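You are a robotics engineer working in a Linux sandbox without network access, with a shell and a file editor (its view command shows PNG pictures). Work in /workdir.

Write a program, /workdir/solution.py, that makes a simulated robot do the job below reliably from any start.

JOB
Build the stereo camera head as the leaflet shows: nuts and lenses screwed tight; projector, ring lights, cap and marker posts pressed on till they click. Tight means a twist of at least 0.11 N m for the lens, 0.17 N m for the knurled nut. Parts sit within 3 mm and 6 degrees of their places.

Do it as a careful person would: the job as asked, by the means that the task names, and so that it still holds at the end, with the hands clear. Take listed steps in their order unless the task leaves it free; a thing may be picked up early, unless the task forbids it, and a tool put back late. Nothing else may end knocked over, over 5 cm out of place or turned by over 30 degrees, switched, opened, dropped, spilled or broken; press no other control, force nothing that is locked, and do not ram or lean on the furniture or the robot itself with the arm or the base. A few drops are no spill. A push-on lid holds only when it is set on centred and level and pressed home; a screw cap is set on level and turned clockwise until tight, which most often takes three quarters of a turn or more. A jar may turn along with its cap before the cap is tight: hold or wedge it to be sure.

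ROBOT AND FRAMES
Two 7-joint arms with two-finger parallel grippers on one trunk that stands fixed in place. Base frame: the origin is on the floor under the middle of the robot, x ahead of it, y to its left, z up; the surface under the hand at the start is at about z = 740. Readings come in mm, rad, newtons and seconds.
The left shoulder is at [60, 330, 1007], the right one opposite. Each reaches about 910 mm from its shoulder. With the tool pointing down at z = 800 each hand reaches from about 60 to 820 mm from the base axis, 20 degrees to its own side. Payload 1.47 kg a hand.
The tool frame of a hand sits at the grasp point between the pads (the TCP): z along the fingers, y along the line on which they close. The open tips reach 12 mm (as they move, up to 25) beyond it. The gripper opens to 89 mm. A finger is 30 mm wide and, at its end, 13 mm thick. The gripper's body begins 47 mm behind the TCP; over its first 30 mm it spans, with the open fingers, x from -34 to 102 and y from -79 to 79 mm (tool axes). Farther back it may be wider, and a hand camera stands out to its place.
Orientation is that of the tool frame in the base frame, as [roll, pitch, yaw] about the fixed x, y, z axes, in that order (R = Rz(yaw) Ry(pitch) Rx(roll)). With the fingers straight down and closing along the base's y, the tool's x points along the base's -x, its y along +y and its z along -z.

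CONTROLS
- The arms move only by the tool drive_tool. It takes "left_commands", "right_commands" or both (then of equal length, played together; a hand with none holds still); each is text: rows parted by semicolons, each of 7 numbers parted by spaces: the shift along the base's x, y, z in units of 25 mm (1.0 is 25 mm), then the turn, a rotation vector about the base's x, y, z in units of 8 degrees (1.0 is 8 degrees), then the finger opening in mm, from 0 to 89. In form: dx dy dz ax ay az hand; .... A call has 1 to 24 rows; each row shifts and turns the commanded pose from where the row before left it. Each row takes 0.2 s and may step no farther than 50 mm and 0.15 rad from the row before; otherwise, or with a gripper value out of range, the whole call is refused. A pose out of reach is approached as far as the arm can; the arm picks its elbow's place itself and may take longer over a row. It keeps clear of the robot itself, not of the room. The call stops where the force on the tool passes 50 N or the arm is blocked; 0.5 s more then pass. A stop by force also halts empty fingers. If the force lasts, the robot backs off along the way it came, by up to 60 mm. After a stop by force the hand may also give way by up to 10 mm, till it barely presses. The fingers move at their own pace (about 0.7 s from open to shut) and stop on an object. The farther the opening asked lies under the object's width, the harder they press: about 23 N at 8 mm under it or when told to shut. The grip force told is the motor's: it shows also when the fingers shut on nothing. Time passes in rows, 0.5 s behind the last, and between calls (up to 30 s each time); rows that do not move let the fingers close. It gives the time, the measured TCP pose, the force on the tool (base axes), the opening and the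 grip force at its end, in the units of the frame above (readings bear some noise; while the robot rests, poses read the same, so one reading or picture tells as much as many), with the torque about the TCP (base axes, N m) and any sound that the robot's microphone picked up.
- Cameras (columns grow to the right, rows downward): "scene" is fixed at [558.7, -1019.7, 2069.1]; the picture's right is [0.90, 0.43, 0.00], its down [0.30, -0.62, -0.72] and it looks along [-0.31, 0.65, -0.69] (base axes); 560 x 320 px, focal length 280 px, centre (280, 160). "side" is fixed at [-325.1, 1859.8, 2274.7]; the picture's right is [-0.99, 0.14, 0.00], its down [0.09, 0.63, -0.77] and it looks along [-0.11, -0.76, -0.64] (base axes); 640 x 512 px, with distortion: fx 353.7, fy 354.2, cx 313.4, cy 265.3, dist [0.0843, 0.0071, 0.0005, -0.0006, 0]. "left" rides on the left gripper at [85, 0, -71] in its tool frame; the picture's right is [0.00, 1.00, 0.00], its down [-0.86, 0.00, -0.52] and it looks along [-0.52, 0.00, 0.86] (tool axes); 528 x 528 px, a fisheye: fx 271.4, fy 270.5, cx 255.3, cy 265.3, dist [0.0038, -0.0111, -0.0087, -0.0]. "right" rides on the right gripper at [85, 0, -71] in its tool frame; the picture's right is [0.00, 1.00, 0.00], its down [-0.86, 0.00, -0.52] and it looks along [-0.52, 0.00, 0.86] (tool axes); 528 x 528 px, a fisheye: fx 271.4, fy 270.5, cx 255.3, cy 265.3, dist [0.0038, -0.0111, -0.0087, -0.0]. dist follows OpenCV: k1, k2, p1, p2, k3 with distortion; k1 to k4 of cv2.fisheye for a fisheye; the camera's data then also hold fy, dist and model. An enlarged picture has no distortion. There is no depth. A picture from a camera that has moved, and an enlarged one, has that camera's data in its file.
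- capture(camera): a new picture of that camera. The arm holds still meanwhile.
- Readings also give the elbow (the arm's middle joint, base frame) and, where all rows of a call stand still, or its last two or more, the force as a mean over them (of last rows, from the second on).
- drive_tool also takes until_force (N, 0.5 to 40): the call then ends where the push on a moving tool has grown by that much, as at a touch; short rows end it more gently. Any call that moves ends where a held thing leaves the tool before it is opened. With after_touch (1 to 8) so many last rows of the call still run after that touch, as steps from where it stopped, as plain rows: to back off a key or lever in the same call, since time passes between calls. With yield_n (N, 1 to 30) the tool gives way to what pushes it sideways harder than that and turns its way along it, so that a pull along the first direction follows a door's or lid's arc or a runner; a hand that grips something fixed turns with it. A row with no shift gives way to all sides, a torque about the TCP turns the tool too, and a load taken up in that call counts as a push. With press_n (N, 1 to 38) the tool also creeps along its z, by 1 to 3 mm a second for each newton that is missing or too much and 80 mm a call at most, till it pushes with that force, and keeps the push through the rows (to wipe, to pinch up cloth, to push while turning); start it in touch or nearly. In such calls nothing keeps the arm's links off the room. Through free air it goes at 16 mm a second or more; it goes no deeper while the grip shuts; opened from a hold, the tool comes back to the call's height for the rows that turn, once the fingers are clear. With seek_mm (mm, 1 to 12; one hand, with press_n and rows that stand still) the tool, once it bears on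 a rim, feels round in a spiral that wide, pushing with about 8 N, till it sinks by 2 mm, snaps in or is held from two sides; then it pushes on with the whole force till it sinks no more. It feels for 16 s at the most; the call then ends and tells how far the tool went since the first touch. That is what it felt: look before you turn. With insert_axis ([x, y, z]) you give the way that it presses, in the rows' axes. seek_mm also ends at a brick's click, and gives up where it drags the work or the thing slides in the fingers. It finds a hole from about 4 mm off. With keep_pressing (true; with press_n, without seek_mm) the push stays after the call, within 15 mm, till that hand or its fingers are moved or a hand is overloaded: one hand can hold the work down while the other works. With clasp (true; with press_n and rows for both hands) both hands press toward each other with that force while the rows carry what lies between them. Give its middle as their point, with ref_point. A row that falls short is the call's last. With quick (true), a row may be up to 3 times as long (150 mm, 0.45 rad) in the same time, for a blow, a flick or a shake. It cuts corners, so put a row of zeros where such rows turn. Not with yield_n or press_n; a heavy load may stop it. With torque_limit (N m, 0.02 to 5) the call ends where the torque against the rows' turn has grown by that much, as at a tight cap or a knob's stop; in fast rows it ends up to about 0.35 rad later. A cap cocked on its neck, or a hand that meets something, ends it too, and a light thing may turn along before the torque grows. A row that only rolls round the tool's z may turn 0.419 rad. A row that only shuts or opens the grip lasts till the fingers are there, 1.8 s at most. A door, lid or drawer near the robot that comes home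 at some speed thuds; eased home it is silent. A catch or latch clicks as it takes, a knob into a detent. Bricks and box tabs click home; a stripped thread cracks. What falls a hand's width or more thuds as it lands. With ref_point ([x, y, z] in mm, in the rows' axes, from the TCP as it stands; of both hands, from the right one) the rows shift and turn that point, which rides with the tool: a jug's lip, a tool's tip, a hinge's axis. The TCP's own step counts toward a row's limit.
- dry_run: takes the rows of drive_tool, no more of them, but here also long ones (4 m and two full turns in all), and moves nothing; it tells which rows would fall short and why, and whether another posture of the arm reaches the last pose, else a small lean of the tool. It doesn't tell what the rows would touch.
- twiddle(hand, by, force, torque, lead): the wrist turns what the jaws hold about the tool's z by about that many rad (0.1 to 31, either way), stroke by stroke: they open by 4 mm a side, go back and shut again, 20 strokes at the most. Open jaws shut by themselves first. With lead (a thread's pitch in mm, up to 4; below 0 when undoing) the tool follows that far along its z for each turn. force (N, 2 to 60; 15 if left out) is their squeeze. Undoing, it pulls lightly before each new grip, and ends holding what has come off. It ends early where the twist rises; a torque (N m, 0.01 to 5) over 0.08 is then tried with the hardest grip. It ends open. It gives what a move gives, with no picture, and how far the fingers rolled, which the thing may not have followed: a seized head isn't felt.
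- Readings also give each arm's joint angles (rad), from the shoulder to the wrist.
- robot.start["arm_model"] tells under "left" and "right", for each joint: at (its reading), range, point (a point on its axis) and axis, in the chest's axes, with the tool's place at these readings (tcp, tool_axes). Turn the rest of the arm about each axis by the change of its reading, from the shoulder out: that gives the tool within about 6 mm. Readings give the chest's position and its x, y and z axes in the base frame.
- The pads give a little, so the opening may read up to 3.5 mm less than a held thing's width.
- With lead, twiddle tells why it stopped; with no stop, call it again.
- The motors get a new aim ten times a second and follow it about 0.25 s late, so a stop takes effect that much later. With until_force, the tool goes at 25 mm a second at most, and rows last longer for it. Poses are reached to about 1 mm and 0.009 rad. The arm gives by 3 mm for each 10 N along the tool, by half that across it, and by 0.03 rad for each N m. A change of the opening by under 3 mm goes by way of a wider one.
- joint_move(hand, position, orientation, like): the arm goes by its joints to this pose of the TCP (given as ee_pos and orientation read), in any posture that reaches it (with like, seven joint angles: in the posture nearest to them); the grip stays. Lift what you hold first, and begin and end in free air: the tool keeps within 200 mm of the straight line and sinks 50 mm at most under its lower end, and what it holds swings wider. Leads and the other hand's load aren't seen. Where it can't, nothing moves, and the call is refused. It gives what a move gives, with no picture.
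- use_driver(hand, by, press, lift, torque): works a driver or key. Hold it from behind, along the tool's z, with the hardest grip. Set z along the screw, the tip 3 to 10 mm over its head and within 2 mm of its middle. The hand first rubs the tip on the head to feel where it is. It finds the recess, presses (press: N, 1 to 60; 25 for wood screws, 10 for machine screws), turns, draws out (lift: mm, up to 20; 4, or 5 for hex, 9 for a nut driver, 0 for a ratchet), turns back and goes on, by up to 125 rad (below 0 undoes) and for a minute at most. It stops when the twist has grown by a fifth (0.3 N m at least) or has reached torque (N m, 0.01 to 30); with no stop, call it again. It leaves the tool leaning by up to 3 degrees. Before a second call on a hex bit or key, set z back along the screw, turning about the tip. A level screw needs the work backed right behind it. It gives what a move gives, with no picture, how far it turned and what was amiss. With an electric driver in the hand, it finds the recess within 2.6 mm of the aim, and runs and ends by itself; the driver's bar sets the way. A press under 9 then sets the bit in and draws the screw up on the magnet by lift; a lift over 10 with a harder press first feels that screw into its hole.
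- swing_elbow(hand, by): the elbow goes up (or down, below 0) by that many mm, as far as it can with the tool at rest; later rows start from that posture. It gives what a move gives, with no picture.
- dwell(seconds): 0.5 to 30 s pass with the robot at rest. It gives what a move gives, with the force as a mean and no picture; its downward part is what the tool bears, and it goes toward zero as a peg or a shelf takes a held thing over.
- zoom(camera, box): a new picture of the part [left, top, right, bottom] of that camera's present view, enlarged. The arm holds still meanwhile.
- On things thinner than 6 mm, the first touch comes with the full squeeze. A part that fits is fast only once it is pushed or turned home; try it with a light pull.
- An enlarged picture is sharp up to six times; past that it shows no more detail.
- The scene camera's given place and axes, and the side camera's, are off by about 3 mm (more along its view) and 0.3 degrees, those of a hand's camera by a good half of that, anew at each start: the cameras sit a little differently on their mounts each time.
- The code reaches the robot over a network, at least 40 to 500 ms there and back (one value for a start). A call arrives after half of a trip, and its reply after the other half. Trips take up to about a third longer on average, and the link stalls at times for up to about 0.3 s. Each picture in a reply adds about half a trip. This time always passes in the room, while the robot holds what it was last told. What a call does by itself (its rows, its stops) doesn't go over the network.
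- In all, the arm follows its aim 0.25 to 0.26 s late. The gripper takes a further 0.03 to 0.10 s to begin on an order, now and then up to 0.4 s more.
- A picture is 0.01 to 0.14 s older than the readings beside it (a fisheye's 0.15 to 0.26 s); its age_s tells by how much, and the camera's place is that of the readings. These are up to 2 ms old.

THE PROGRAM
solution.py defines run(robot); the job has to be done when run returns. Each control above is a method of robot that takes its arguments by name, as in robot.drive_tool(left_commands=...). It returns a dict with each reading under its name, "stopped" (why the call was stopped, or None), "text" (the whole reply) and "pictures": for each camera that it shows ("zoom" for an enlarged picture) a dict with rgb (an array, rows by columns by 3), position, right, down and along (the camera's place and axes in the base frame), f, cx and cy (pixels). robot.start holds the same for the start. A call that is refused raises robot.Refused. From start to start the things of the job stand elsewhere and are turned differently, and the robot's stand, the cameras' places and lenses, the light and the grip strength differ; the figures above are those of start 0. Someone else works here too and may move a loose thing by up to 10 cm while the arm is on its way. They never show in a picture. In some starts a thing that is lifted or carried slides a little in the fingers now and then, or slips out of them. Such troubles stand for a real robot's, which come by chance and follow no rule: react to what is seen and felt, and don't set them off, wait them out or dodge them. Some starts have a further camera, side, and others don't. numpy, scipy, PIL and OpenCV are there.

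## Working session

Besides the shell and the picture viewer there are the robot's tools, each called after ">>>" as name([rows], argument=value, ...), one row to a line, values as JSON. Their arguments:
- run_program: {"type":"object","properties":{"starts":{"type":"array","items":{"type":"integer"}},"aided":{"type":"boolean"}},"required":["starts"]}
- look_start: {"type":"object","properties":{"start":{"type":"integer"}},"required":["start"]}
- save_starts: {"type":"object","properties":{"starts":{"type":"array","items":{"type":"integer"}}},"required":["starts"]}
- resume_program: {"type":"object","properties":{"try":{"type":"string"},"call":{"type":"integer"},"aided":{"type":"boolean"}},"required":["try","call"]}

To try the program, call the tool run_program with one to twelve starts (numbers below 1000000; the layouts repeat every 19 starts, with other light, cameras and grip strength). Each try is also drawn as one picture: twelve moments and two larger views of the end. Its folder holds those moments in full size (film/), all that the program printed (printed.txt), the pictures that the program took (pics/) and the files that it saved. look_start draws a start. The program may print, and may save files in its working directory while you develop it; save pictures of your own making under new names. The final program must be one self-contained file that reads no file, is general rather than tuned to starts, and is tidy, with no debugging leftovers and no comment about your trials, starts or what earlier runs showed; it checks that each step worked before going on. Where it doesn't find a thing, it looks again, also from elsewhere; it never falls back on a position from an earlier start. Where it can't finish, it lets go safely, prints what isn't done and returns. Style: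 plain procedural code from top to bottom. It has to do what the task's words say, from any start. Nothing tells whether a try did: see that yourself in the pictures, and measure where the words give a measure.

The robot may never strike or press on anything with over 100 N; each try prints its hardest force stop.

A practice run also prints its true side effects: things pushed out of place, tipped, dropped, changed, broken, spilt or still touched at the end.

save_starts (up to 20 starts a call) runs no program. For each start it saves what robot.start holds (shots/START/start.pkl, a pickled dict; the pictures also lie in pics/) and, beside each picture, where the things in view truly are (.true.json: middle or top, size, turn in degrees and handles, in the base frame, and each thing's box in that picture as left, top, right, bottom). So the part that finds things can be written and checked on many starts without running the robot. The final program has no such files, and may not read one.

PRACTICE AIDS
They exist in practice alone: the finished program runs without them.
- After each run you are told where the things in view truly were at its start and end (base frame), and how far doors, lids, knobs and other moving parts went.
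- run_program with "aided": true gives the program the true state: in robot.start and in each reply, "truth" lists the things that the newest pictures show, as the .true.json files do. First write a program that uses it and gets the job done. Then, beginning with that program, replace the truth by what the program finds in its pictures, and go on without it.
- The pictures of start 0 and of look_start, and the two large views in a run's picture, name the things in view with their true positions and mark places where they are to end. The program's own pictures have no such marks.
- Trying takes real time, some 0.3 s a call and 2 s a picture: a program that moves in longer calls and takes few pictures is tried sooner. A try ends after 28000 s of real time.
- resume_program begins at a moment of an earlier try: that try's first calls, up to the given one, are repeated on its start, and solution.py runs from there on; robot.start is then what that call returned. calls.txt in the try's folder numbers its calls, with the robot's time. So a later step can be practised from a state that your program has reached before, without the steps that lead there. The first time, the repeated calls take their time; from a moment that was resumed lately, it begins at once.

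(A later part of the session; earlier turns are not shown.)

```bash
cd /workdir; sed -n 1,560p src/b_head.py
```

```text
# ------------------------------------------------------------------ free room

def assembly():
    """The body with all that has been built onto it."""
    return shape(BODY, *(moved(KINDS[name].shape, *spot, KINDS[name].seat) for name, spot in state.built))


def plate_is_on():
    return any(name == "face plate" for name, _ in state.built)


def seat_of(name, spot):
    return state.body @ pose((*spot, KINDS[name].seat))


def middle_of(spec, place):
    return apply(place, (0, 0, spec.size[2] / 2))


def solid_corners(form):
    """For each solid of a shape, points that span it."""
    cos, sin = round_trip(16)
    for box in form["boxes"]:
        yield list(product(*box.reshape(2, 3).T))
    rods = [*form["rods"], *((x, y, radius, z - radius, z + radius) for x, y, z, radius in form["balls"])]
    for x, y, radius, z0, z1 in rods:
        yield np.vstack([np.c_[x + radius * cos, y + radius * sin, z + 0 * cos] for z in (z0, z1)])


def map_cells(points):
    cells = np.rint((np.asarray(points)[..., :2] - MAP_CORNER) / MAP_CELL).astype(np.int32)
    return np.clip(cells, 0, np.array(MAP_SIZE) - 1)


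def pieces(but=None):
    """The shapes and poses of all known things but one."""
    loose = [(KINDS[thing.name].shape, thing.pose) for thing in state.things if thing is not but]
    return [(assembly(), state.body), *loose, *state.fixtures]


def pieces_near(place, but=None):
    return [(form, at) for form, at in pieces(but) if apart(at, place) < 260]


def share_buried(spec, place):
    """The share of a part's edges that would lie in the table or in a known thing."""
    edges = spec.shape["edges"][:, :3]
    points = apply(place, edges + 2 * np.sign(UP * spec.size[2] / 2 - edges))
    buried = points[:, 2] < state.table - 2
    for form, at in pieces_near(place):
        local = apply(np.linalg.inv(at), points)
        buried |= hidden(form, local, local + 0.01, 0.0)
    return buried.mean()


def height_map(but=None, margin=0.0):
    """The height of all known things but one, each widened by the margin."""
    solids = [apply(place, corners) for form, place in pieces(but) for corners in solid_corners(form)]
    heights = np.full(MAP_SIZE, state.table, np.float32)
    for corners in sorted(solids, key=lambda points: points[:, 2].max()):
        cv2.fillConvexPoly(heights, cv2.convexHull(map_cells(corners)[:, ::-1].astype(np.int32)),
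                           corners[:, 2].max() + 1.5)
    width = 2 * round(margin / MAP_CELL) + 1
    return cv2.dilate(heights, cv2.getStructuringElement(cv2.MORPH_ELLIPSE, (width, width)))


def height_at(heights, points):
    cells = map_cells(points)
    return heights[cells[..., 0], cells[..., 1]]


def room_under(points, place, heights):
    """How far these points of a frame could sink from this place before they met something."""
    world = apply(place, points)
    return (world[:, 2] - height_at(heights, world)).min()


def box_points(box, spacing):
    lines = [np.linspace(low, high, int((high - low) / spacing) + 2) for low, high in zip(box[:3], box[3:])]
    return np.array(list(product(*lines)))


@lru_cache(maxsize=None)
def hand_points(*gaps):
    """Points that fill the hand, with its fingers at each of these openings."""
    fingers = [box_points(box, 7) for gap in gaps for box in hand_boxes(gap)[:4]]
    return np.vstack(fingers + [box_points(box, 11) for box in hand_boxes(gaps[0])[4:]])


def part_points(name):
    x, y, height = KINDS[name].size
    return box_points((-x, -y, 0, x, y, height), 9)


def shoulder_of(hand):
    return np.add(state.reading["chest position"], (60, 330 * SIDE[hand], 0))


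def arm_span(hand, tool):
    """The way from the shoulder to the wrist: its part along the tool and its part across it."""
    x, y, z = (shoulder_of(hand) - tool[:3, 3]) @ tool[:3, :3]
    return -z - 247, np.hypot(x, y) - 76


def spare_reach(hand, tool):
    """How much farther the arm could stretch with its tool in this pose."""
    return 645 - np.hypot(*arm_span(hand, tool))


def wrist_bend(hand, tool):
    """The angle between forearm and tool. Where it nears zero, the wrist flips over."""
    along, across = arm_span(hand, tool)
    span = np.hypot(along, across)
    at_wrist = np.arccos(min((span ** 2 + 351 ** 2 - 298 ** 2) / (2 * 351 * span), 1))
    return np.degrees(np.arctan2(across, along) - at_wrist) - 12.7


def within_reach(hand, tool, spare, bend=0.0):
    """The pose, stood more upright till the wrist has that much bend, and drawn toward
    the shoulder till the arm has that much reach to spare."""
    while wrist_bend(hand, tool) < bend and tool[2, 2] > -0.99:
        tool = pose(tool[:3, 3], Rotation.from_rotvec(0.05 * np.cross(UP, tool[:3, 2])).as_matrix() @ tool[:3, :3])
    inward = (shoulder_of(hand) - tool[:3, 3]) * (1, 1, 0)
    while spare_reach(hand, tool) < spare and np.linalg.norm(inward) > 300:
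        tool, inward = shifted(tool, 0.01 * inward), 0.99 * inward
    return tool


def yaw_of(tool):
    return np.degrees(np.arctan2(-tool[0, 1], tool[1, 1]))


def bearing(hand, tool):
    x, y, _ = apply(tool, (0, 0, -247)) - shoulder_of(hand)
    return np.degrees(np.arctan2(y, x))


def wrist_turn(hand, tool):
    """The turn of the wrist joint for this pose; its range runs from 10 to 370."""
    return (SIDE[hand] * (yaw_of(tool) - bearing(hand, tool)) - 10) % 360 + 10


# ------------------------------------------------------------------ moving and looking

def call(control, **arguments):
    reply = getattr(state.robot, control)(**arguments)
    state.reading.update(reply)
    state.clicked |= "snap" in str(reply.get("heard"))
    return reply


def tool_pose(hand):
    attitude = Rotation.from_euler("xyz", state.reading[hand + "_orientation"]).as_matrix()
    return pose(state.reading[hand + "_ee_pos"], attitude)


def gap_of(hand):
    return state.reading[hand + "_finger_gap"]


def joints_of(hand):
    return state.reading[hand + "_joint angles"]


def row(shift, spin, opening):
    return " ".join(f"{value:.4f}" for value in (*np.divide(shift, 25), *np.degrees(spin) / 8, min(opening, 89)))


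def play(hand, rows, goal, **options):
    """Plays rows that lead to the goal, and notes where the hand is aimed afterwards: each landing
    is a little off by chance, so the aim is taken from several. Gives why it stopped, if it did."""
    arm = state.hands[hand]
    for first in range(0, len(rows), 24):
        reply = call("drive_tool", **{hand + "_commands": ";".join(rows[first:first + 24])}, **options)
        if reply["stopped"]:
            break
    arm.landings = 1 if reply["stopped"] or "press_n" in options else arm.landings + 1
    trust = 0.0 if "out of reach" in reply["text"] and arm.landings > 1 else max(1 / arm.landings, 0.25)
    arm.aim = twisted(goal, trust * twist_to(goal, tool_pose(hand)))
    if arm.load and (gap_of(hand) < arm.opening + 2 or "left the tool" in str(reply["stopped"])):
        thing = arm.load.thing
        thing.pose, arm.load = held_pose(hand), None
        call("dwell", seconds=2)
        raise Trouble(f"the {thing.name} slipped out of the fingers")
    return reply["stopped"]


def drive(hand, *path, opening=None, stride=45.0, pause=0, **options):
    """Drives a hand through poses in straight lines. Gives why it stopped, if it did."""
    arm = state.hands[hand]
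    arm.opening = arm.opening if opening is None else opening
    rows, last = [], arm.aim
    for goal in path:
        shift, spin = goal[:3, 3] - last[:3, 3], turn_between(last, goal)
        count = int(max(np.linalg.norm(shift) / stride, np.linalg.norm(spin) / 0.14)) + 1
        rows += [row(shift / count, spin / count, arm.opening)] * count
        last = goal
    rows += [row((0, 0, 0), (0, 0, 0), arm.opening)] * pause
    return play(hand, rows, last, **options)


def set_fingers(hand, opening):
    drive(hand, opening=opening, pause=1)


def route(hand, goal):
    """Poses along the straight way, turning in the direction that the wrist allows."""
    start = state.hands[hand].aim
    wound = wrist_turn(hand, start)
    wound += 360 * round((np.degrees(joints_of(hand)[6]) + 182 - wound) / 360)
    swing = SIDE[hand] * (wrist_turn(hand, goal) - wound) + bearing(hand, goal) - bearing(hand, start)
    lean = turn_between(start, pose(goal[:3, 3], turn("z", -swing) @ goal[:3, :3]))
    shift = goal[:3, 3] - start[:3, 3]
    count = int(max(np.linalg.norm(shift) / 35, (np.radians(abs(swing)) + np.linalg.norm(lean)) / 0.135)) + 1
    return [pose(start[:3, 3] + share * shift,
                 turn("z", share * swing) @ Rotation.from_rotvec(share * lean).as_matrix() @ start[:3, :3])
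            for share in np.linspace(0, 1, count + 1)]


def cross(hand, goal, opening=None):
    """Goes up, and across till it is over a pose, with the hand and its load clear of all things."""
    arm = state.hands[hand]
    path = route(hand, goal)
    spare = min(25, spare_reach(hand, path[0]), spare_reach(hand, goal)) - 1
    bend = min(15, wrist_bend(hand, path[0]), wrist_bend(hand, goal)) - 1
    path = [within_reach(hand, place, spare, bend) for place in path]
    if state.body is not None:
        points = hand_points(round(gap_of(hand)), round(opening or arm.opening))
        if arm.load:
            points = np.vstack([points, apply(arm.load.hold, part_points(arm.load.thing.name))])
        heights = height_map(arm.load and arm.load.thing, 16)
        if apart(arm.aim, goal) > 30:
            heights = np.maximum(heights, state.table + 45)
        level = max(place[2, 3] + 10 - room_under(points, place, heights) for place in path)
        path = [raised(place, max(level - place[2, 3], 0)) for place in path]
    if path[0][2, 3] > arm.aim[2, 3] + 2 and drive(hand, path[0], stride=20):
        raise Trouble("the hand was stopped on its way up")
    if drive(hand, *path[1:], opening=opening, pause=1):
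        raise Trouble("the hand was stopped on its way")


def is_over(hand, goal):
    return apart(tool_pose(hand), goal) < 8 and np.linalg.norm(turn_between(tool_pose(hand), goal)) < 0.1


def winding(hand):
    """How far, in rad, the shoulder, the upper arm or the forearm has turned about its length."""
    return np.abs(joints_of(hand)[0:5:2]).max()


def park(hand):
    """Takes a hand out of the way, and unwinds the arm if it has turned far round."""
    arm, side = state.hands[hand], SIDE[hand]
    if arm.parked:
        return
    rest = pose((380, 350 * side, state.table + 260), fingers_down(70 * side))
    cross(hand, rest)
    arm.parked = True
    if winding(hand) > 0.6 or not is_over(hand, rest):
        try:
            call("joint_move", hand=hand, position=rest[:3, 3].tolist(), like=EASY_POSTURE,
                 orientation=Rotation.from_matrix(rest[:3, :3]).as_euler("xyz").tolist())
        except state.robot.Refused:
            call("swing_elbow", hand=hand, by=200)
        arm.aim, arm.landings = tool_pose(hand), 1


def travel(hand, goal, opening=None, must_arrive=True):
    """Goes up, across and down to a pose."""
    arm = state.hands[hand]
    arm.parked, state.worker = False, hand
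    cross(hand, goal, opening)
    if winding(hand) > 2.2 or must_arrive and not is_over(hand, goal):
        park(hand)
        arm.parked = False
        cross(hand, goal, opening)
    if not is_over(hand, goal):
        if must_arrive:
            raise Trouble("the arm does not reach that far")
    elif arm.aim[2, 3] > goal[2, 3] + 2 and drive(hand, goal, stride=20, pause=1):
        raise Trouble("the hand was stopped on its way down")


def make_way_for(hand):
    park("left" if hand == "right" else "right")


def nearer_hand(point):
    return "left" if point[1] > 0 else "right"


def zoom(hand, box):
    picture = call("zoom", camera=hand, box=[int(value) for value in np.clip(box, 0, 527)])["pictures"]["zoom"]
    return make_view(hand, picture, [(shape(boxes=hand_boxes(gap_of(hand))[:6]), tool_pose(hand))])


def look(hand, centre, radius):
    """An enlarged picture, from the hand's fisheye camera, of what lies round a point."""
    arm = state.hands[hand]
    x, y, z = local = apply(np.linalg.inv(tool_pose(hand) @ arm.mount), centre)
    angle = np.arctan2(np.hypot(x, y), z)
    bent = angle * (1 + np.dot(arm.lens["dist"][:4], angle ** np.array([2, 4, 6, 8])))
    offset = np.array([x, y]) / (np.hypot(x, y) + 1e-9) * bent * arm.lens["f"]
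    half = np.clip(arm.lens["f"] * np.arctan(radius / np.linalg.norm(local)), 25, 190)
    while np.linalg.norm(np.abs(offset) + half) > 285:
        offset *= 0.97
    pixel = np.clip(offset + (arm.lens["cx"], arm.lens["cy"]), half, 527 - half)
    return zoom(hand, [*(pixel - half), *(pixel + half)])


def look_from(hand, centre, radius, wrist, distance, slant):
    """Looks at a point from this distance, with this turn of the wrist, on a ray that slants
    toward the fingers."""
    attitude = fingers_down(SIDE[hand] * wrist + bearing(hand, pose(centre)))
    ray = np.array([-np.sin(np.radians(slant)), 0, np.cos(np.radians(slant))])
    goal = pose(centre - attitude @ (state.hands[hand].mount[:3, 3] + distance * ray), attitude)
    goal = within_reach(hand, goal, 30)
    goal = raised(goal, max(15 - room_under(hand_points(89), goal, height_map(margin=16)), 0))
    make_way_for(hand)
    travel(hand, goal, 89, must_arrive=False)
    return look(hand, centre, radius)


# ------------------------------------------------------------------ finding the things

def new_search(views, area, cell):
    return Record(views=views, area=area, cell=cell, maps={})


def survey(offset):
    """Pictures of the whole table from high above."""
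    views = []
    for x in (315, 575):
        for hand, side in SIDE.items():
            above = pose((x + offset, (205 + offset) * side, state.table + 380), fingers_down(15 * side))
            travel(hand, above, 89, must_arrive=False)
        views += [zoom(hand, (left, 110, left + 203, 300)) for hand in SIDE for left in (75, 232)]
    return new_search(views, WORK_AREA, FINE)


def sightings(spec, search, count, height=0):
    """Where the pictures of a search show a thing of this kind standing, the likeliest first."""
    result = []
    for rough, guess in candidates(spec, search, pose(UP * height), count + 4):
        views = [view for view in search.views if in_picture(view, project(view, middle_of(spec, guess)))]
        if views:
            place = right_way_round(spec, fit(spec.shape, guess, views, resting_leeway(guess), 3.5), views)
            result.append((rough * likeness(spec.shape, place, views) * colour_match(spec.shape, place, views), place))
    return [place for score, place in sorted(result, key=lambda pair: -pair[0]) if score > 0.12]


def right_way_round(spec, place, views):
    """The two ends of the face plate differ only in where the holes for the studs are."""
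    if spec.shape is not PLATE:
        return place
    twins = place, place @ pose((0, 0, 0), turn("z", 180))
    return max(twins, key=lambda twin: likeness(STUD_HOLES, twin, views))


def resting_leeway(place):
    """A standing thing can only be elsewhere or turned; a fallen one may also be a little off level."""
    return leeway_of(5, 5, 0, 0, 0, 5) if tilt(place) < 0.5 else leeway_of(5, 5, 1, 2, 2, 5)


def known(name):
    return [thing for thing in state.things if thing.name == name]


def lacking(name):
    """How many parts of this kind are neither built in nor known to lie somewhere."""
    return sum(step[0] == name for step in STEPS[len(state.built):]) - len(known(name))


def forget(thing):
    state.things = [other for other in state.things if other is not thing]


def note_parts(search):
    """Adds the lacking parts that a search shows standing to the known ones."""
    for name in filter(lacking, KINDS):
        spec, on_rack = KINDS[name], name == "marker post"
        for place in sightings(spec, search, lacking(name), 8 * on_rack):
            if lacking(name) and height_at(height_map(), place[:3, 3]) < place[2, 3] + (13 if on_rack else 4):
                state.things.append(Record(name=name, pose=place, fast=False))
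                if on_rack and not state.built:
                    state.fixtures.append((RACK, pose(place[:3, 3], state.body[:3, :3])))


def note_fixtures(search):
    """Takes the poses of the body and of the leaflet from a search, if they show there."""
    form = assembly()
    for place in sightings(kind(form, (29, 135, 54), 360), search, 0)[:1]:
        if state.body is not None and place[:3, 0] @ state.body[:3, 0] < 0:
            place = fit(form, place @ pose((0, 0, 0), turn("z", 180)), search.views, resting_leeway(place), 3.5)
        state.body = place
    if state.body is not None and not state.fixtures:
        behind = new_search(search.views, (round(state.body[0, 3]) + 100, 960, *WORK_AREA[2:]), COARSE)
        state.fixtures += [(LEAFLET, place) for place in sightings(kind(LEAFLET, (29, 210, 0), 360), behind, 0)[:1]]


def calibrate():
    """Looks at the body from all sides with both hands to learn how their cameras sit."""
    views = [look_from(hand, state.body[:3, 3] + (0, 20 * side, 22), 150, wrist, 220, 10)
             for hand, side in SIDE.items() for wrist in (70, 185, 300)]
    state.body = laid_flat(fit_cameras(views, state.body))


def laid_flat(place):
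    return pose((*place[:2, 3], state.table), turn("z", heading(place)))


def lowest_point(form, place):
    return apply(place, np.vstack(list(solid_corners(form))))[:, 2].min()


def attitudes(spec):
    """The ways in which a part may be tilted after a fall."""
    if is_long(spec):
        return [turn("x", along) @ turn("y", across) for along in (0, -8, 8, -16, 16) for across in range(-80, 81, 20)]
    if spec.shape is POST:
        return [turn("y", angle) for angle in (0, *range(46, 131, 14))]
    return [turn("y", angle) @ turn("z", spin) for angle in range(0, 181, 30)
            for spin in range(0, spec.symmetry if angle % 180 and spec.symmetry else 1, 30)]


def hunt(name, search, feet):
    """Poses in which a search shows a fallen part with its lowest point about so high over the
    table, each after its score, the likeliest first. A part that is not level needs a prop."""
    spec, guesses = KINDS[name], []
    grid = grid_of(search.area, search.cell)
    inner, outer = 0.6 * min(spec.size[0], spec.size[2] / 2), np.linalg.norm(np.multiply(spec.size, (1, 1, 0.5)))
    under, beside = (height_at(height_map(margin=margin), grid) - state.table for margin in (inner, outer))
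    for attitude, foot in product(attitudes(spec), feet):
        rest = pose(-attitude[:, 2] * (1, 1, 0) * spec.size[2] / 2, attitude)
        rest = raised(rest, foot - lowest_point(spec.shape, rest))
        propped = beside > max(foot - 6, 1)
        if foot == 0 or propped.any():
            steady = foot == 0 and np.abs(attitude[2]).max() > 0.999
            weights = np.where(under < middle_of(spec, rest)[2] - inner, 1, 0.5) * np.where(propped | steady, 1, 0.6)
            guesses += candidates(spec, search, rest, 3, weights * (propped | (foot == 0)))
    guesses.sort(key=lambda pair: -pair[0] * (1 - share_buried(spec, pair[1])))
    return sorted((settle(spec, guess, search.views) for _, guess in guesses[:50]), key=lambda pair: -pair[0])


def settle(spec, guess, views):
    """Fits a part freely, among the known things. Gives its score and its pose."""
    place = fit(spec.shape, guess, views, leeway_of(6, 6, 6, 15, 15, 15), 5.0, pivot=UP * spec.size[2] / 2)
    views = [screened(view, *pieces_near(place)) for view in views]
    room = np.interp(share_buried(spec, place), (0.2, 0.6), (1, 0.3))
    return room * likeness(spec.shape, place, views) * np.sqrt(colour_match(spec.shape, place, views)), place


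def look_round(point, radius, distance, half):
    """A search, from three sides, of the square round a point."""
    views = [look_from(nearer_hand(point), point, radius, wrist, distance, 18) for wrist in (70, 170, 270)]
    return new_search(views, np.repeat(np.round(point[:2]), 2) + (-half, half, -half, half), COARSE)


def best_pose(name, search, guess):
    """The likeliest pose of a part, fallen or not, in a small search, after its score."""
    spec = KINDS[name]
    score, place = settle(spec, guess, search.views)
    if score < 0.8:
        score, place = max([(score, place), *hunt(name, search, FEET)], key=lambda pair: pair[0])
    for angle, axis, sign in product((20, 10), "xyz", (-1, 1)):
        middle = middle_of(spec, place)
        guess = pose(middle, turn(axis, sign * angle)) @ shifted(place, -middle)
        score, place = max((score, place), settle(spec, guess, search.views), key=lambda pair: pair[0])
    if spec.shape is RING:
        twins = place, place @ pose(UP * spec.size[2], turn("x", 180))
        lit = [(share_of_lamps(twin, search.views), twin) for twin in twins]
        place = max((0.1, max(twins, key=tilt)), *lit, key=lambda pair: pair[0])[1]
    place = right_way_round(spec, place, search.views)
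    if tilt(place) < 5 and place[2, 3] < state.table + 3:
        place = fit(spec.shape, laid_flat(place), search.views, resting_leeway(np.eye(4)), 2.0)
    return score, place


def share_of_lamps(place, views):
    """How much red shows where a ring light in this pose has its lamps."""
    lamps, shares = LAMPS["spots"][:, :3], [0.0]
    for view in views:
        if in_sight(view, RING, place, lamps).mean() > 0.5:
            colours = sample(view.image, project(view, apply(place, lamps))[None])[0]
            shares.append(tones(view, colours)[TONES.index("red")].mean())
    return max(shares)


def examine(name, place):
    """Looks closely at what may be a part lying about like this. Notes it if it is one, and tells whether it is."""
    spec = KINDS[name]
    search = look_round(middle_of(spec, place), 35 + max(spec.size), 280 if is_long(spec) else 200, 20)
    score, place = best_pose(name, search, place)
    if score > 0.52:
        state.things.append(Record(name=name, pose=place, fast=False))
    return score > 0.52


def examine_suspects(name, search, feet):
    """Examines the three likeliest places in a search, till a part is found."""
    points = []
    for score, place in hunt(name, search, feet):
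        point = middle_of(KINDS[name], place)
        if score > 0.25 and len(points) < 3 and all(np.linalg.norm(point - other) > 20 for other in points):
            points.append(point)
            if examine(name, place):
                return


def look_on_seat(name, spot):
    """Looks whether a part that has been lost sight of is on its place already, and notes it if so."""
    spec, seat = KINDS[name], seat_of(name, spot)
    view = look_from(nearer_hand(seat[:3, 3]), middle_of(spec, seat), max(90, spec.size[1]), 120, 170, 25)
    thing = Record(name=name, pose=seat, fast=False)
    try:
        if inspect(view, thing, spot) is not None and colour_match(spec.shape, thing.pose, [view]) > 0.5:
            state.things.append(thing)
    except Trouble:
        return False
    return bool(on_seat(name, spot))


def on_seat(name, spot):
    """The known parts of this kind that stand on this place, well or badly."""
    return [thing for thing in known(name) if apart(thing.pose, seat_of(name, spot)) < 5 and tilt(thing.pose) < 8]


def matches(thing, others):
    """Whether one of the others is of the same kind and stands at the same place."""
    return any(other.name == thing.name and np.linalg.norm(twist_to(thing.pose, other.pose)[:3]) < 6
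               and abs(tilt(thing.pose) - tilt(other.pose)) < 6 for other in others)


def trace(lost, seat_spot, offset):
    """Searches for a part round the place where it was last, on its seat first if that is near."""
    if seat_spot and apart(lost.pose, seat_of(lost.name, seat_spot)) < 90 and look_on_seat(lost.name, seat_spot):
        return
    point = np.array([*lost.pose[:2, 3] + offset / 2, state.table])
    examine_suspects(lost.name, look_round(point, 170, 280, 150), FEET)


def take_stock(name, spot):
    """Finds the body and the loose parts anew, and looks again, also from elsewhere, for what is
    lacking. Tells whether a part of this kind has been found."""
    earlier = state.things
    for offset in (0, 50, -40):
        search, first_time = survey(offset), state.body is None
        note_fixtures(search)
        if state.body is None:
            continue
        if first_time:
            note_parts(search)
            calibrate()
            search.maps = {}
        if first_time or not offset:
            state.things = []
        trusted = earlier + state.things
        note_parts(search)
```

```bash
cd /workdir; sed -n 560,1113p src/b_head.py
```

```text
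        note_parts(search)
        for thing in [thing for thing in state.things if not first_time and not matches(thing, trusted)]:
            forget(thing)
            examine(thing.name, thing.pose)
        for lost in earlier:
            if lacking(lost.name) and not matches(lost, state.things):
                trace(lost, spot if lost.name == name else None, offset)
        if lacking(name):
            examine_suspects(name, new_search(search.views, WORK_AREA, COARSE), FEET[:1])
        if known(name) and (offset or not any(map(lacking, KINDS))):
            return True
    return False


def measure_body(view, form):
    """The body slides easily, so it is measured again whenever it is about to be worked on."""
    place, score = best_fit(form, nudged(state.body, 8), view, leeway_of(10, 10, 0.1, 0, 0, 3), 6.0, enough=0.58)
    if score < 0.5:
        raise Trouble("the body is not where it was")
    state.body = laid_flat(place)


def measure_thing(hand, thing):
    spec = KINDS[thing.name]
    view = look(hand, middle_of(spec, thing.pose), 14 + max(spec.size[1], 0.55 * spec.size[2], 25))
    view = screened(view, *pieces_near(thing.pose, thing))
    place, score = best_fit(spec.shape, nudged(thing.pose, 4), view, resting_leeway(thing.pose), 4.0, enough=0.65)
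    if score < 0.55:
        raise Trouble(f"the {thing.name} is not where it was")
    thing.pose = place


def inspect(view, thing, spot):
    """Measures how a part that has been let go sits on the body. Gives its height over its seat
    if it is centred and upright there, else None."""
    spec = KINDS[thing.name]
    if thing.name == "face plate":
        height = spec.seat if thing.fast else thing.pose[2, 3] - state.table
        measure_body(view, shape(assembly(), moved(PLATE, 0, 0, height)))
    else:
        measure_body(screened(view, (spec.shape, thing.pose)), assembly())
    seat, view = seat_of(thing.name, spot), screened(view, (assembly(), state.body))
    expected = thing.pose[2, 3] - seat[2, 3]
    heights = sorted(np.arange(0, spec.rim - spec.seat + 3, 2.5), key=lambda height: abs(height - expected))
    starts = [pose(seat[:3, 3] + UP * height, thing.pose[:3, :3]) for height in heights]
    thing.pose, score = best_fit(spec.shape, [*starts, thing.pose], view, leeway_of(4, 4, 4, 3, 3, 3), 3.0)
    if score < 0.5:
        raise Trouble(f"the {thing.name} is not where it was put")
    if apart(thing.pose, seat) > (4.5 if spec.pitch else 2.7) or tilt(thing.pose) > 5:
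        return None
    centred = pose((*seat[:2, 3], thing.pose[2, 3]), turn("z", heading(thing.pose)))
    thing.pose = fit(spec.shape, centred, [view], leeway_of(0.15, 0.15, 3, 0, 0, 2), 2.0)
    return thing.pose[2, 3] - seat[2, 3]


# ------------------------------------------------------------------ choosing a grip

@lru_cache(maxsize=None)
def grips(name, fallen):
    """Ways to grip a part: the tool's pose in the part's frame, the width held, and a cost.
    A fallen part may be gripped from any side; a fallen plate needs a deep grip."""
    spec, result = KINDS[name], []
    height, depth = spec.hold
    offsets, leans = (0, -7, 7), (0, -7, 7, -14, 14, -22, 22, -30, 30, -38, 38, -46, 46, -54, 54, -62, 62)
    if is_long(spec):
        offsets, height = (0, -20, 20, -40, 40), height - 5 * fallen
    elif fallen:
        offsets, leans = (0, -6, 6, -11, 11), np.arange(-180, 181, 7.5)
    for yaw, lean, offset, share in product(range(0, 360, 90 if spec.symmetry else 15), leans, offsets, (1, 0.65, 0.3)):
        width = 2 * spec.size[0 if yaw % 180 else 1]
        if width < 75:
            attitude = fingers_down(yaw, lean)
            level = spec.size[2] - height if abs(lean) > 100 and spec.shape is not POST else height
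            tip = UP * level + attitude @ (offset, 0, share * depth)
            if is_long(spec):
                tip = np.array([0, offset, level - share * depth + 15 * abs(attitude[2, 0])])
            tool = pose(tip - attitude[:, 2] * tip_reach(width), attitude)
            result.append(Record(pose=tool, width=width, lean=lean, offset=offset,
                                 family=(yaw % (spec.symmetry or 15), lean, offset, share),
                                 cost=14 * abs(offset) / offsets[-1] + 20 * (1 - share)))
    return result


def strain(hand, tool):
    """How awkward a pose is for an arm; infinite if it can't be counted on."""
    across, sloping = (-SIDE[hand] * apply(tool, [(0, 0, 0), (0, 0, -200)])[:, 1]).max(), abs(tool[2, 1])
    if across > 190 or sloping > 0.77 or tool[2, 2] > -0.45:
        return np.inf
    spare, wrist = spare_reach(hand, raised(tool, 30)), wrist_turn(hand, tool)
    if spare < 14 or not 45 < wrist < 335 or wrist_bend(hand, tool) < 12:
        return np.inf
    return (0.5 * (180 - tilt(tool)) + 50 * sloping + 0.6 * max(50 - spare, 0) + 0.03 * abs(wrist - 130)
            + 0.04 * max(across + 60, 0))


def withdrawn(tool, height):
    """The tool drawn back to a greater height, square to the line on which its fingers close."""
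    way = UP - tool[2, 1] * tool[:3, 1]
    return shifted(tool, height * way / way[2])


def crowding(tool, width, maps):
    """How tight the room is for the hand in this pose, and how far it may open there."""
    for heights, (_, leeway, cost) in zip(maps, MARGINS):
        opening = round(width + 2 * leeway)
        way = [tool] if abs(tool[2, 1]) < 0.1 else [withdrawn(tool, height) for height in (0, 20, 50)]
        if all(room_under(hand_points(opening, round(width)), place, heights) > 0.6 for place in way):
            return cost, opening
    return np.inf, None


def is_in_view(hand, tool, thing, heights):
    """Whether the hand's camera has a free view of the part from just over this pose."""
    eye = (withdrawn(tool, 20) @ state.hands[hand].mount)[:3, 3]
    return room_under(np.linspace(middle_of(KINDS[thing.name], thing.pose), eye, 30)[4:], np.eye(4), heights) > 0


def plan_move(things, targets, straight=False):
    """Chooses one of the things, rather the first, and a hand and a grip with which it can be brought
    to one of the targets. Doubt, after troubles, lets other choices than the easiest have their turn."""
    options, best, landings, chance = [], None, {}, np.random.default_rng(int(state.doubt))
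    for number, thing in enumerate(things):
        maps = [height_map(thing, margin) for margin, _, _ in MARGINS]
        for hand, grip in product(SIDE, grips(thing.name, tilt(thing.pose) > 10)):
            if not (straight and (grip.lean or grip.offset)):
                cost = grip.cost + strain(hand, thing.pose @ grip.pose) + 30 * number + state.doubt * chance.random()
                options.append((cost, number, hand, grip, maps))
    for cost, number, hand, grip, maps in sorted(options, key=lambda option: option[0]):
        if cost >= (best.cost if best else np.inf):
            break
        thing = things[number]
        tightness, opening = crowding(thing.pose @ grip.pose, grip.width, maps)
        if opening is None:
            continue
        tightness += 0 if is_in_view(hand, thing.pose @ grip.pose, thing, maps[-1]) else 50
        key = number, hand, grip.family
        if key not in landings:
            landings[key] = landing(hand, thing.name, grip, targets, maps)
        if landings[key] and cost + tightness + landings[key].cost < (best.cost if best else np.inf):
            end = landings[key]
            best = Record(cost=cost + tightness + end.cost, thing=thing, hand=hand, grip=grip, opening=opening,
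                          target=end.tool @ np.linalg.inv(grip.pose), release=end.opening)
    return best


def landing(hand, name, grip, targets, maps):
    """The best tool pose in which a part held in this grip can be set on one of the targets."""
    on_table, best = targets[0][2, 3] == state.table, None
    ends = table_ends(KINDS[name], grip, targets) if on_table else seat_ends(KINDS[name], grip, targets[0])
    for cost, tool in sorted(((cost + strain(hand, tool), tool) for cost, tool in ends), key=lambda end: end[0]):
        if cost >= (best.cost if best else np.inf):
            break
        tightness, opening = crowding(tool, grip.width, maps)
        if cost + tightness < (best.cost if best else np.inf):
            best = Record(cost=cost + tightness, tool=tool, opening=opening)
    return best


def seat_ends(spec, grip, seat):
    """The tool poses, each after its cost, in which a held part sits on a seat."""
    return [(0, seat @ pose((0, 0, 0), turn("z", yaw)) @ grip.pose) for yaw in range(0, 360, spec.symmetry or 15)]


def table_ends(spec, grip, spots):
    """The tool poses, each after its cost, in which a held part is put on one of the spots: standing,
    so little tilted that it rights itself, on its side, or upside down."""
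    if is_long(spec):
        return [(0, spot @ pose((0, 0, 0), turn("z", yaw)) @ grip.pose) for spot in spots for yaw in (0, 180)]
    ends, harmless = [], 0.5 * np.degrees(np.arctan(2 * spec.size[0] / spec.size[2]))
    ways = [(90, 0, 150), (90, 3, 190), (100, 3, 210), (180, 0, 350)]
    if spec.shape is not POST:
        ways += [(0, 0, 0), (harmless / 2, 0, 20), (harmless, 0, 45)]
    for slant, gap, cost in ways:
        attitude = fingers_down(0, grip.lean - np.copysign(slant, grip.lean))
        if attitude[2, 2] < -0.45:
            part = pose((0, 0, 0), attitude) @ np.linalg.inv(grip.pose)
            tool = pose(-np.r_[middle_of(spec, part)[:2], lowest_point(spec.shape, part) - gap], attitude)
            ends += [(cost, spot @ pose((0, 0, 0), turn("z", yaw)) @ tool) for spot in spots for yaw in range(0, 360, 45)]
    return ends


def free_spots(thing):
    """Upright poses on the table near the body where there is room for a part and a hand."""
    points = part_points(thing.name)
    spots = [laid_flat(state.body @ pose((x, y, 0))) for x in range(-140, 161, 20) for y in range(-240, 241, 20)]
    for margin in (32, 14):
        heights = height_map(thing, margin)
        free = [spot for spot in spots if room_under(points, spot, heights) > -1]
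        if free:
            return sorted(free, key=lambda spot: abs(spot[1, 3]) + 0.5 * spot[0, 3])[:40:5]
    raise Trouble(f"there is no room to put the {thing.name} down")


# ------------------------------------------------------------------ handling parts

def take(plan):
    """Goes to a part, watching that it stays in place, and grips it."""
    hand, thing, grip = plan.hand, plan.thing, plan.grip
    planned = thing.pose
    top = apply(thing.pose, part_points(thing.name))[:, 2].max()
    over = top + 5 - apply(thing.pose @ grip.pose, hand_points(plan.opening))[:, 2].min()
    make_way_for(hand)
    travel(hand, withdrawn(thing.pose @ grip.pose, over + 25), plan.opening)
    for height in (over, 3):
        measure_thing(hand, thing)
        if apart(planned, thing.pose) > 8:
            raise Trouble(f"the {thing.name} has moved")
        if drive(hand, withdrawn(thing.pose @ grip.pose, height), stride=4, until_force=5):
            raise Trouble(f"the fingers met something on their way to the {thing.name}")
    drive(hand, thing.pose @ grip.pose, stride=2, until_force=5)
    set_fingers(hand, grip.width - 10)
    if not -4.5 < gap_of(hand) - grip.width < 2.5:
        set_fingers(hand, plan.opening)
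        raise Trouble(f"the fingers did not get the {thing.name}")
    miss = apply(np.linalg.inv(tool_pose(hand)), (thing.pose @ grip.pose)[:3, 3])
    state.hands[hand].load = Record(thing=thing, hold=pose(miss * (1, 0, 1)) @ np.linalg.inv(grip.pose))


def tool_for(hand, place):
    """The tool pose that brings the held part to this place."""
    return place @ np.linalg.inv(state.hands[hand].load.hold)


def held_pose(hand):
    return tool_pose(hand) @ state.hands[hand].load.hold


def measure_load(hand, view):
    """Measures how the part sits in the fingers, where it may have slid down and tilted."""
    load = state.hands[hand].load
    spec = KINDS[load.thing.name]
    starts = [raised(held_pose(hand), -sunk) for sunk in (0, 2.5, 5, 7.5, 10)]
    for leeway in (leeway_of(0.15, 1.5, 4, 3, 4, 3), leeway_of(4, 1.5, 4, 5, 8, 3)):
        place, score = best_fit(spec.shape, starts, view, leeway, 3.0, enough=0.75,
                                axes=turn("z", yaw_of(tool_pose(hand))), pivot=UP * spec.hold[0])
        if score > 0.55:
            load.hold = np.linalg.inv(tool_pose(hand)) @ place
            return
    raise Trouble(f"the {load.thing.name} hangs askew in the fingers")


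def let_go(hand, opening):
    arm = state.hands[hand]
    if arm.load:
        arm.load.thing.pose, arm.load = held_pose(hand), None
    set_fingers(hand, opening)
    drive(hand, raised(arm.aim, 30), stride=10)


def set_down(hand, place, opening):
    """Stands the held part on the table."""
    travel(hand, raised(tool_for(hand, place), 20))
    drive(hand, raised(tool_for(hand, place), -4), stride=2, until_force=3)
    let_go(hand, opening)


def drag(thing):
    """Draws a part that can't be gripped toward free room, with shut fingertips pressed on it."""
    points, middle = apply(thing.pose, part_points(thing.name)), middle_of(KINDS[thing.name], thing.pose)
    top = points[np.linalg.norm((points - middle)[:, :2], axis=1) < 16, 2].max()
    maps = [height_map(thing, margin) for margin, _, _ in MARGINS]
    options = []
    for cos, sin in zip(*round_trip(16)):
        way = np.array([cos, sin, 0])
        clutter = np.mean([height_at(maps[0], points + step * way) for step in (15, 30, 45, 60)]) - state.table
        outside = max(abs(middle[0] + 48 * cos - state.body[0, 3]) - 160, 0)
        for hand, yaw in product(SIDE, range(0, 360, 30)):
            tool = pose((*middle[:2], top + tip_reach(0)), fingers_down(yaw))
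            cost = sum(strain(hand, place) + crowding(place, 0, maps)[0] for place in (tool, shifted(tool, 48 * way)))
            options.append((cost + 20 * clutter + 5 * outside, hand, tool, way))
    cost, hand, tool, way = min(options, key=lambda option: option[0])
    if cost == np.inf:
        raise Trouble(f"there is no way to get at the {thing.name}")
    make_way_for(hand)
    travel(hand, raised(tool, 20), 0)
    drive(hand, raised(tool, -12), stride=2, until_force=2)
    drive(hand, shifted(state.hands[hand].aim, 48 * way), stride=2.05, press_n=4)
    drive(hand, raised(state.hands[hand].aim, 40), stride=10)
    thing.pose = shifted(thing.pose, 45 * way)


def pull_plate_closer(thing):
    """Rakes the plate toward the robot with leaning fingertips if it lies too far out."""
    hand = nearer_hand(thing.pose[:3, 3])
    outward = thing.pose[:3, 0] * np.sign(thing.pose[0, 0])
    upright = pose(thing.pose[:3, 3] + UP * 50, fingers_down(0))
    heights, pull = height_map(thing, 8), 0
    while spare_reach(hand, shifted(upright, -pull * outward)) < 45 and pull < 120:
        ahead = shifted(thing.pose, -(pull + 22) * outward)
        if room_under(part_points(thing.name), ahead, heights) < -2:
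            break
        pull += 4
    if pull < 15:
        return
    attitude = fingers_down(np.degrees(np.arctan2(-outward[1], -outward[0])), 35)

    def rake(beyond):
        edge = thing.pose[:3, 3] * (1, 1, 0) + (29 + beyond) * outward + UP * (state.table + 2)
        return pose(edge - attitude @ (-15, 0, tip_reach(70)), attitude)

    make_way_for(hand)
    travel(hand, raised(rake(16), 50), 70)
    for height in (18, 0):
        measure_thing(hand, thing)
        drive(hand, raised(rake(16), height), stride=3, until_force=4)
    start = tool_pose(hand)
    drive(hand, rake(4 - pull), stride=5, until_force=12)
    thing.pose = shifted(thing.pose, -outward * max(apart(start, tool_pose(hand)) - 12, 0))
    drive(hand, shifted(state.hands[hand].aim, 5 * outward + 45 * UP), stride=10)
    measure_thing(hand, thing)


# ------------------------------------------------------------------ building

def aim_at_seat(hand, name, spot, turned):
    """Holds the part over its place and measures both in the same pictures. Gives the pose
    in which the part will be home."""
    spec = KINDS[name]
    hover = raised(tool_for(hand, seat_of(name, spot) @ turned), spec.rim - spec.seat + 20)
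    if is_long(spec):
        beyond, before = (shifted(hover, (x, 0, 0)) for x in (65, -65))
        hover = beyond if spare_reach(hand, beyond) > 20 else before
    travel(hand, hover)
    rim = apply(seat_of(name, spot), (0, 0, spec.rim - spec.seat))
    view = wide = look(hand, rim, 140 if is_long(spec) else 115)
    if not is_long(spec):
        view = look(hand, rim + UP * (6 + spec.size[2] / 2), 22 + max(spec.size[0], spec.size[2] / 2))
    measure_load(hand, view)
    in_hand = (spec.shape, held_pose(hand))
    measure_body(screened(wide, in_hand), assembly())
    seat = seat_of(name, spot)
    if spec.base:
        form, height = spec.base
        expected = state.body @ pose((*spot, height))
        view = screened(view, in_hand, (PLATE, seat_of("face plate", (0, 0))))
        place, score = best_fit(form, [expected], view, leeway_of(0.6, 0.6, 0, 0, 0, 0), 1.5)
        if score > 0.4:
            seat = shifted(seat, (place - expected)[:3, 3] * (1, 1, 0))
    return seat @ turned


def height_over(hand, home):
    return held_pose(hand)[2, 3] - home[2, 3]


def touch_down(hand, home):
    """Brings the held part just over the mouth of its place, and lowers it a little way or till
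    it meets something. Gives its height over home then."""
    arm = state.hands[hand]
    spec = KINDS[arm.load.thing.name]
    drop = spec.rim - spec.seat
    over = raised(tool_for(hand, home), drop + 3.5)
    path = [raised(arm.aim, max(over[2, 3] - arm.aim[2, 3], 0)), over]
    for _ in range(3):
        if drive(hand, *path, stride=5, until_force=6) or apart(held_pose(hand), home) < 0.8:
            break
        path = [over]
    if apart(held_pose(hand), home) > 4:
        raise Trouble("the hand does not get over the place")
    drive(hand, raised(over, -10.5), stride=1.5, until_force=3)
    return height_over(hand, home)


def enter(hand, home):
    """Sets the held part into the mouth of its place, feeling for it if it lands on the rim. A part
    with a thread sinks in so little that the rim's height is felt first, to tell the two apart."""
    spec = KINDS[state.hands[hand].load.thing.name]
    drop = spec.rim - spec.seat
    if spec.pitch:
        inside = np.clip(touch_down(hand, shifted(home, 4.5 * tool_pose(hand)[:3, 1])) - 0.55, drop - 2.5, drop + 3)
        tries = [(0, 0), (0, 0), *zip(*round_trip(6))]
        return any(touch_down(hand, shifted(home, (1.5 * x, 1.5 * y, 0))) < inside for x, y in tries)
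    if touch_down(hand, home) > drop - 4:
        drive(hand, pause=2, press_n=6, seek_mm=3, insert_axis=[0, 0, -1])
    return height_over(hand, home) < drop - 4


def push_home(hand, home, gently=False):
    """Pushes the held part straight down, harder step by step, till it is home and has clicked, if it
    is one that clicks. One that bears the hardest push there has clicked unheard. Tells whether it is home."""
    arm = state.hands[hand]
    spec = KINDS[arm.load.thing.name]
    for force in (4,) if gently else (6, 10, 14, 20, 27):
        if height_over(hand, home) < 1.5 and (state.clicked or not spec.clicks):
            return True
        if height_over(hand, home) > 9:
            drive(hand, raised(arm.aim, 6 - height_over(hand, home)), stride=3, until_force=force)
        drive(hand, raised(arm.aim, -max(height_over(hand, home), 0) - force / 3), stride=1.5, until_force=force)
    return state.clicked or not gently and abs(height_over(hand, home)) < 2


def roll(hand, clockwise, sink, opening):
    """Rows that turn the tool about the upright, in rad, and the pose in which they end."""
    aim = state.hands[hand].aim
    count = int(abs(clockwise) / 0.41) + 1
    rows = [row(np.divide(sink, count), -UP * clockwise / count, opening)] * count
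    return rows, pose(aim[:3, 3] + sink, turn("z", -np.degrees(clockwise)) @ aim[:3, :3])


def screw_tight(hand, home, opening):
    """Runs the gripped part down its thread in long strokes and tightens it. Tells whether
    the twist that was asked for came up."""
    arm = state.hands[hand]
    spec = KINDS[arm.load.thing.name]
    axis, lowest = arm.aim[:3, 3].copy(), tool_for(hand, home)[2, 3]
    load, arm.load = arm.load, None
    for _ in range(10):
        wound = SIDE[hand] * joints_of(hand)[6]
        axis[2] = max(axis[2] - spec.pitch * (wound + 2.9) / (2 * np.pi), lowest)
        rows, goal = roll(hand, wound + 2.9, axis - arm.aim[:3, 3], 0)
        if play(hand, rows, goal, torque_limit=0.55 * spec.torque):
            break
        wound = SIDE[hand] * joints_of(hand)[6]
        rows, goal = roll(hand, wound - 2.9, axis - arm.aim[:3, 3], opening)
        still = (0, 0, 0), (0, 0, 0)
        play(hand, [row(*still, opening), *rows, row(*still, 0)], goal)
        if abs(gap_of(hand) - 2 * spec.size[0]) > 4.5:
            raise Trouble(f"the {load.thing.name} left its thread")
    for _ in range(3):
        reply = call("twiddle", hand=hand, by=4, lead=spec.pitch, torque=spec.torque)
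        arm.aim, arm.opening, arm.landings = tool_pose(hand), gap_of(hand), 1
        if reply["stopped"]:
            break
    load.thing.pose = pose((*arm.aim[:2, 3], home[2, 3]))
    return "rose to the torque" in str(reply["stopped"])


def fetch(name, spot):
    """Grips a loose part so that it can be set on its place. One that has fallen over, or that can't be
    brought there in one grip, is first stood on a free spot; one that can't be gripped is dragged free."""
    spec, seat = KINDS[name], seat_of(name, spot)
    for number in range(5):
        astray = [thing for thing in known(name) if tilt(thing.pose) > 1 or thing.pose[2, 3] > state.table + 9]
        things = on_seat(name, spot) or astray[:1] or sorted(known(name), key=lambda thing: -spot[1] * thing.pose[1, 3])
        thing = things[0]
        if is_long(spec) and not astray:
            pull_plate_closer(thing)
        plan = (tilt(thing.pose) < 25 or name in ("marker post", "face plate") or number > 1) and plan_move(things, [seat])
        if plan:
            take(plan)
            return plan
        plan = plan_move([thing], free_spots(thing))
        if plan:
            take(plan)
            set_down(plan.hand, plan.target, plan.release)
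        else:
            drag(thing)
        forget(thing)
        if not examine(name, thing.pose):
            state.things.append(thing)
            raise Trouble(f"the {name} is not where it was put")
    raise Trouble(f"there is no way to grip the {name}")


def put_on(name, spot):
    """Brings a part to its place and starts it there; one without a thread is pushed home at once,
    unless it has to click and the hand leans too far for that."""
    spec, plan = KINDS[name], fetch(name, spot)
    hand, turned = plan.hand, np.linalg.inv(seat_of(name, spot)) @ plan.target
    state.clicked = False
    for _ in range(4):
        home = aim_at_seat(hand, name, spot, turned)
        if enter(hand, home):
            plan.thing.fast = not spec.pitch and push_home(hand, home, spec.clicks and abs(plan.grip.lean) > 40)
            state.body = shifted(state.body, (held_pose(hand) - home)[:3, 3] * (1, 1, 0))
            let_go(hand, plan.release)
            return plan.thing
    raise Trouble(f"the {name} does not go into its place")


def fasten(thing, spot):
    """Grips a part that has been started on its place, and screws or pushes it home."""
    spec, home = KINDS[thing.name], seat_of(thing.name, spot)
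    plan = plan_move([thing], [home], straight=bool(spec.pitch))
    if not plan:
        raise Trouble(f"there is no way to grip the {thing.name}")
    take(plan)
    if spec.pitch:
        thing.fast = screw_tight(plan.hand, home, plan.grip.width + 9)
    else:
        thing.fast = push_home(plan.hand, home)
    let_go(plan.hand, plan.opening)


def back_off():
    """Puts back whatever the hands hold and lifts them clear."""
    for hand, arm in state.hands.items():
        if arm.load:
            opening = gap_of(hand) + 12
            try:
                set_down(hand, arm.load.thing.pose, opening)
            except Trouble:
                arm.load = None
                drive(hand, raised(arm.aim, -100), stride=3, until_force=3)
                let_go(hand, opening)
        elif arm.opening < gap_of(hand) - 3:
            let_go(hand, gap_of(hand) + 12)
        elif hand == state.worker:
            drive(hand, withdrawn(arm.aim, 30), stride=10)


def finish(thing, spot):
    """Looks at a part that has been started on its place, and works on it till it is seen to be home."""
    spec, turns = KINDS[thing.name], 0
    for _ in range(6):
        view = look(state.worker, middle_of(spec, seat_of(thing.name, spot)), max(90, spec.size[1]))
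        height = inspect(view, thing, spot)
        if height is not None and thing.fast and height < 2:
            return thing
        if height is None or height > spec.rim - spec.seat + 1 or turns == 2 and not thing.fast:
            thing, turns = put_on(thing.name, spot), 0
        else:
            fasten(thing, spot)
            turns += 1
    raise Trouble(f"the {thing.name} does not get home")


def install(name, spot):
    """One step of the leaflet, tried again after each trouble. Tells whether it is done."""
    for attempt in range(10):
        state.doubt = 12.0 * max(attempt - 1, 0)
        try:
            if (attempt or not known(name)) and not take_stock(name, spot):
                print(f"The {'body' if state.body is None else name} is nowhere to be seen.")
                return False
            forget(finish((on_seat(name, spot) or [put_on(name, spot)])[0], spot))
            state.built.append((name, spot))
            return True
        except Trouble as trouble:
            print(f"Trying again: {trouble}.")
            back_off()
    return False


def begin(robot):
    state.robot, state.reading = robot, dict(robot.start)
    state.body, state.built, state.things, state.fixtures = None, [], [], []
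    for hand in SIDE:
        lens = robot.start["pictures"].get(hand) or robot.capture(camera=hand)["pictures"][hand]
        state.hands[hand] = Record(aim=tool_pose(hand), landings=1, opening=89, load=None, parked=False, lens=lens,
                                   mount=np.linalg.inv(tool_pose(hand)) @ camera_pose(lens), camera_error=np.eye(4))
        park(hand)


def run(robot):
    begin(robot)
    for name, spot in STEPS:
        if not install(name, spot):
            print("Not done:", ", ".join(step[0] for step in STEPS[len(state.built):]))
            break
    else:
        print("The stereo camera head is built.")
    for hand in SIDE:
        park(hand)
```

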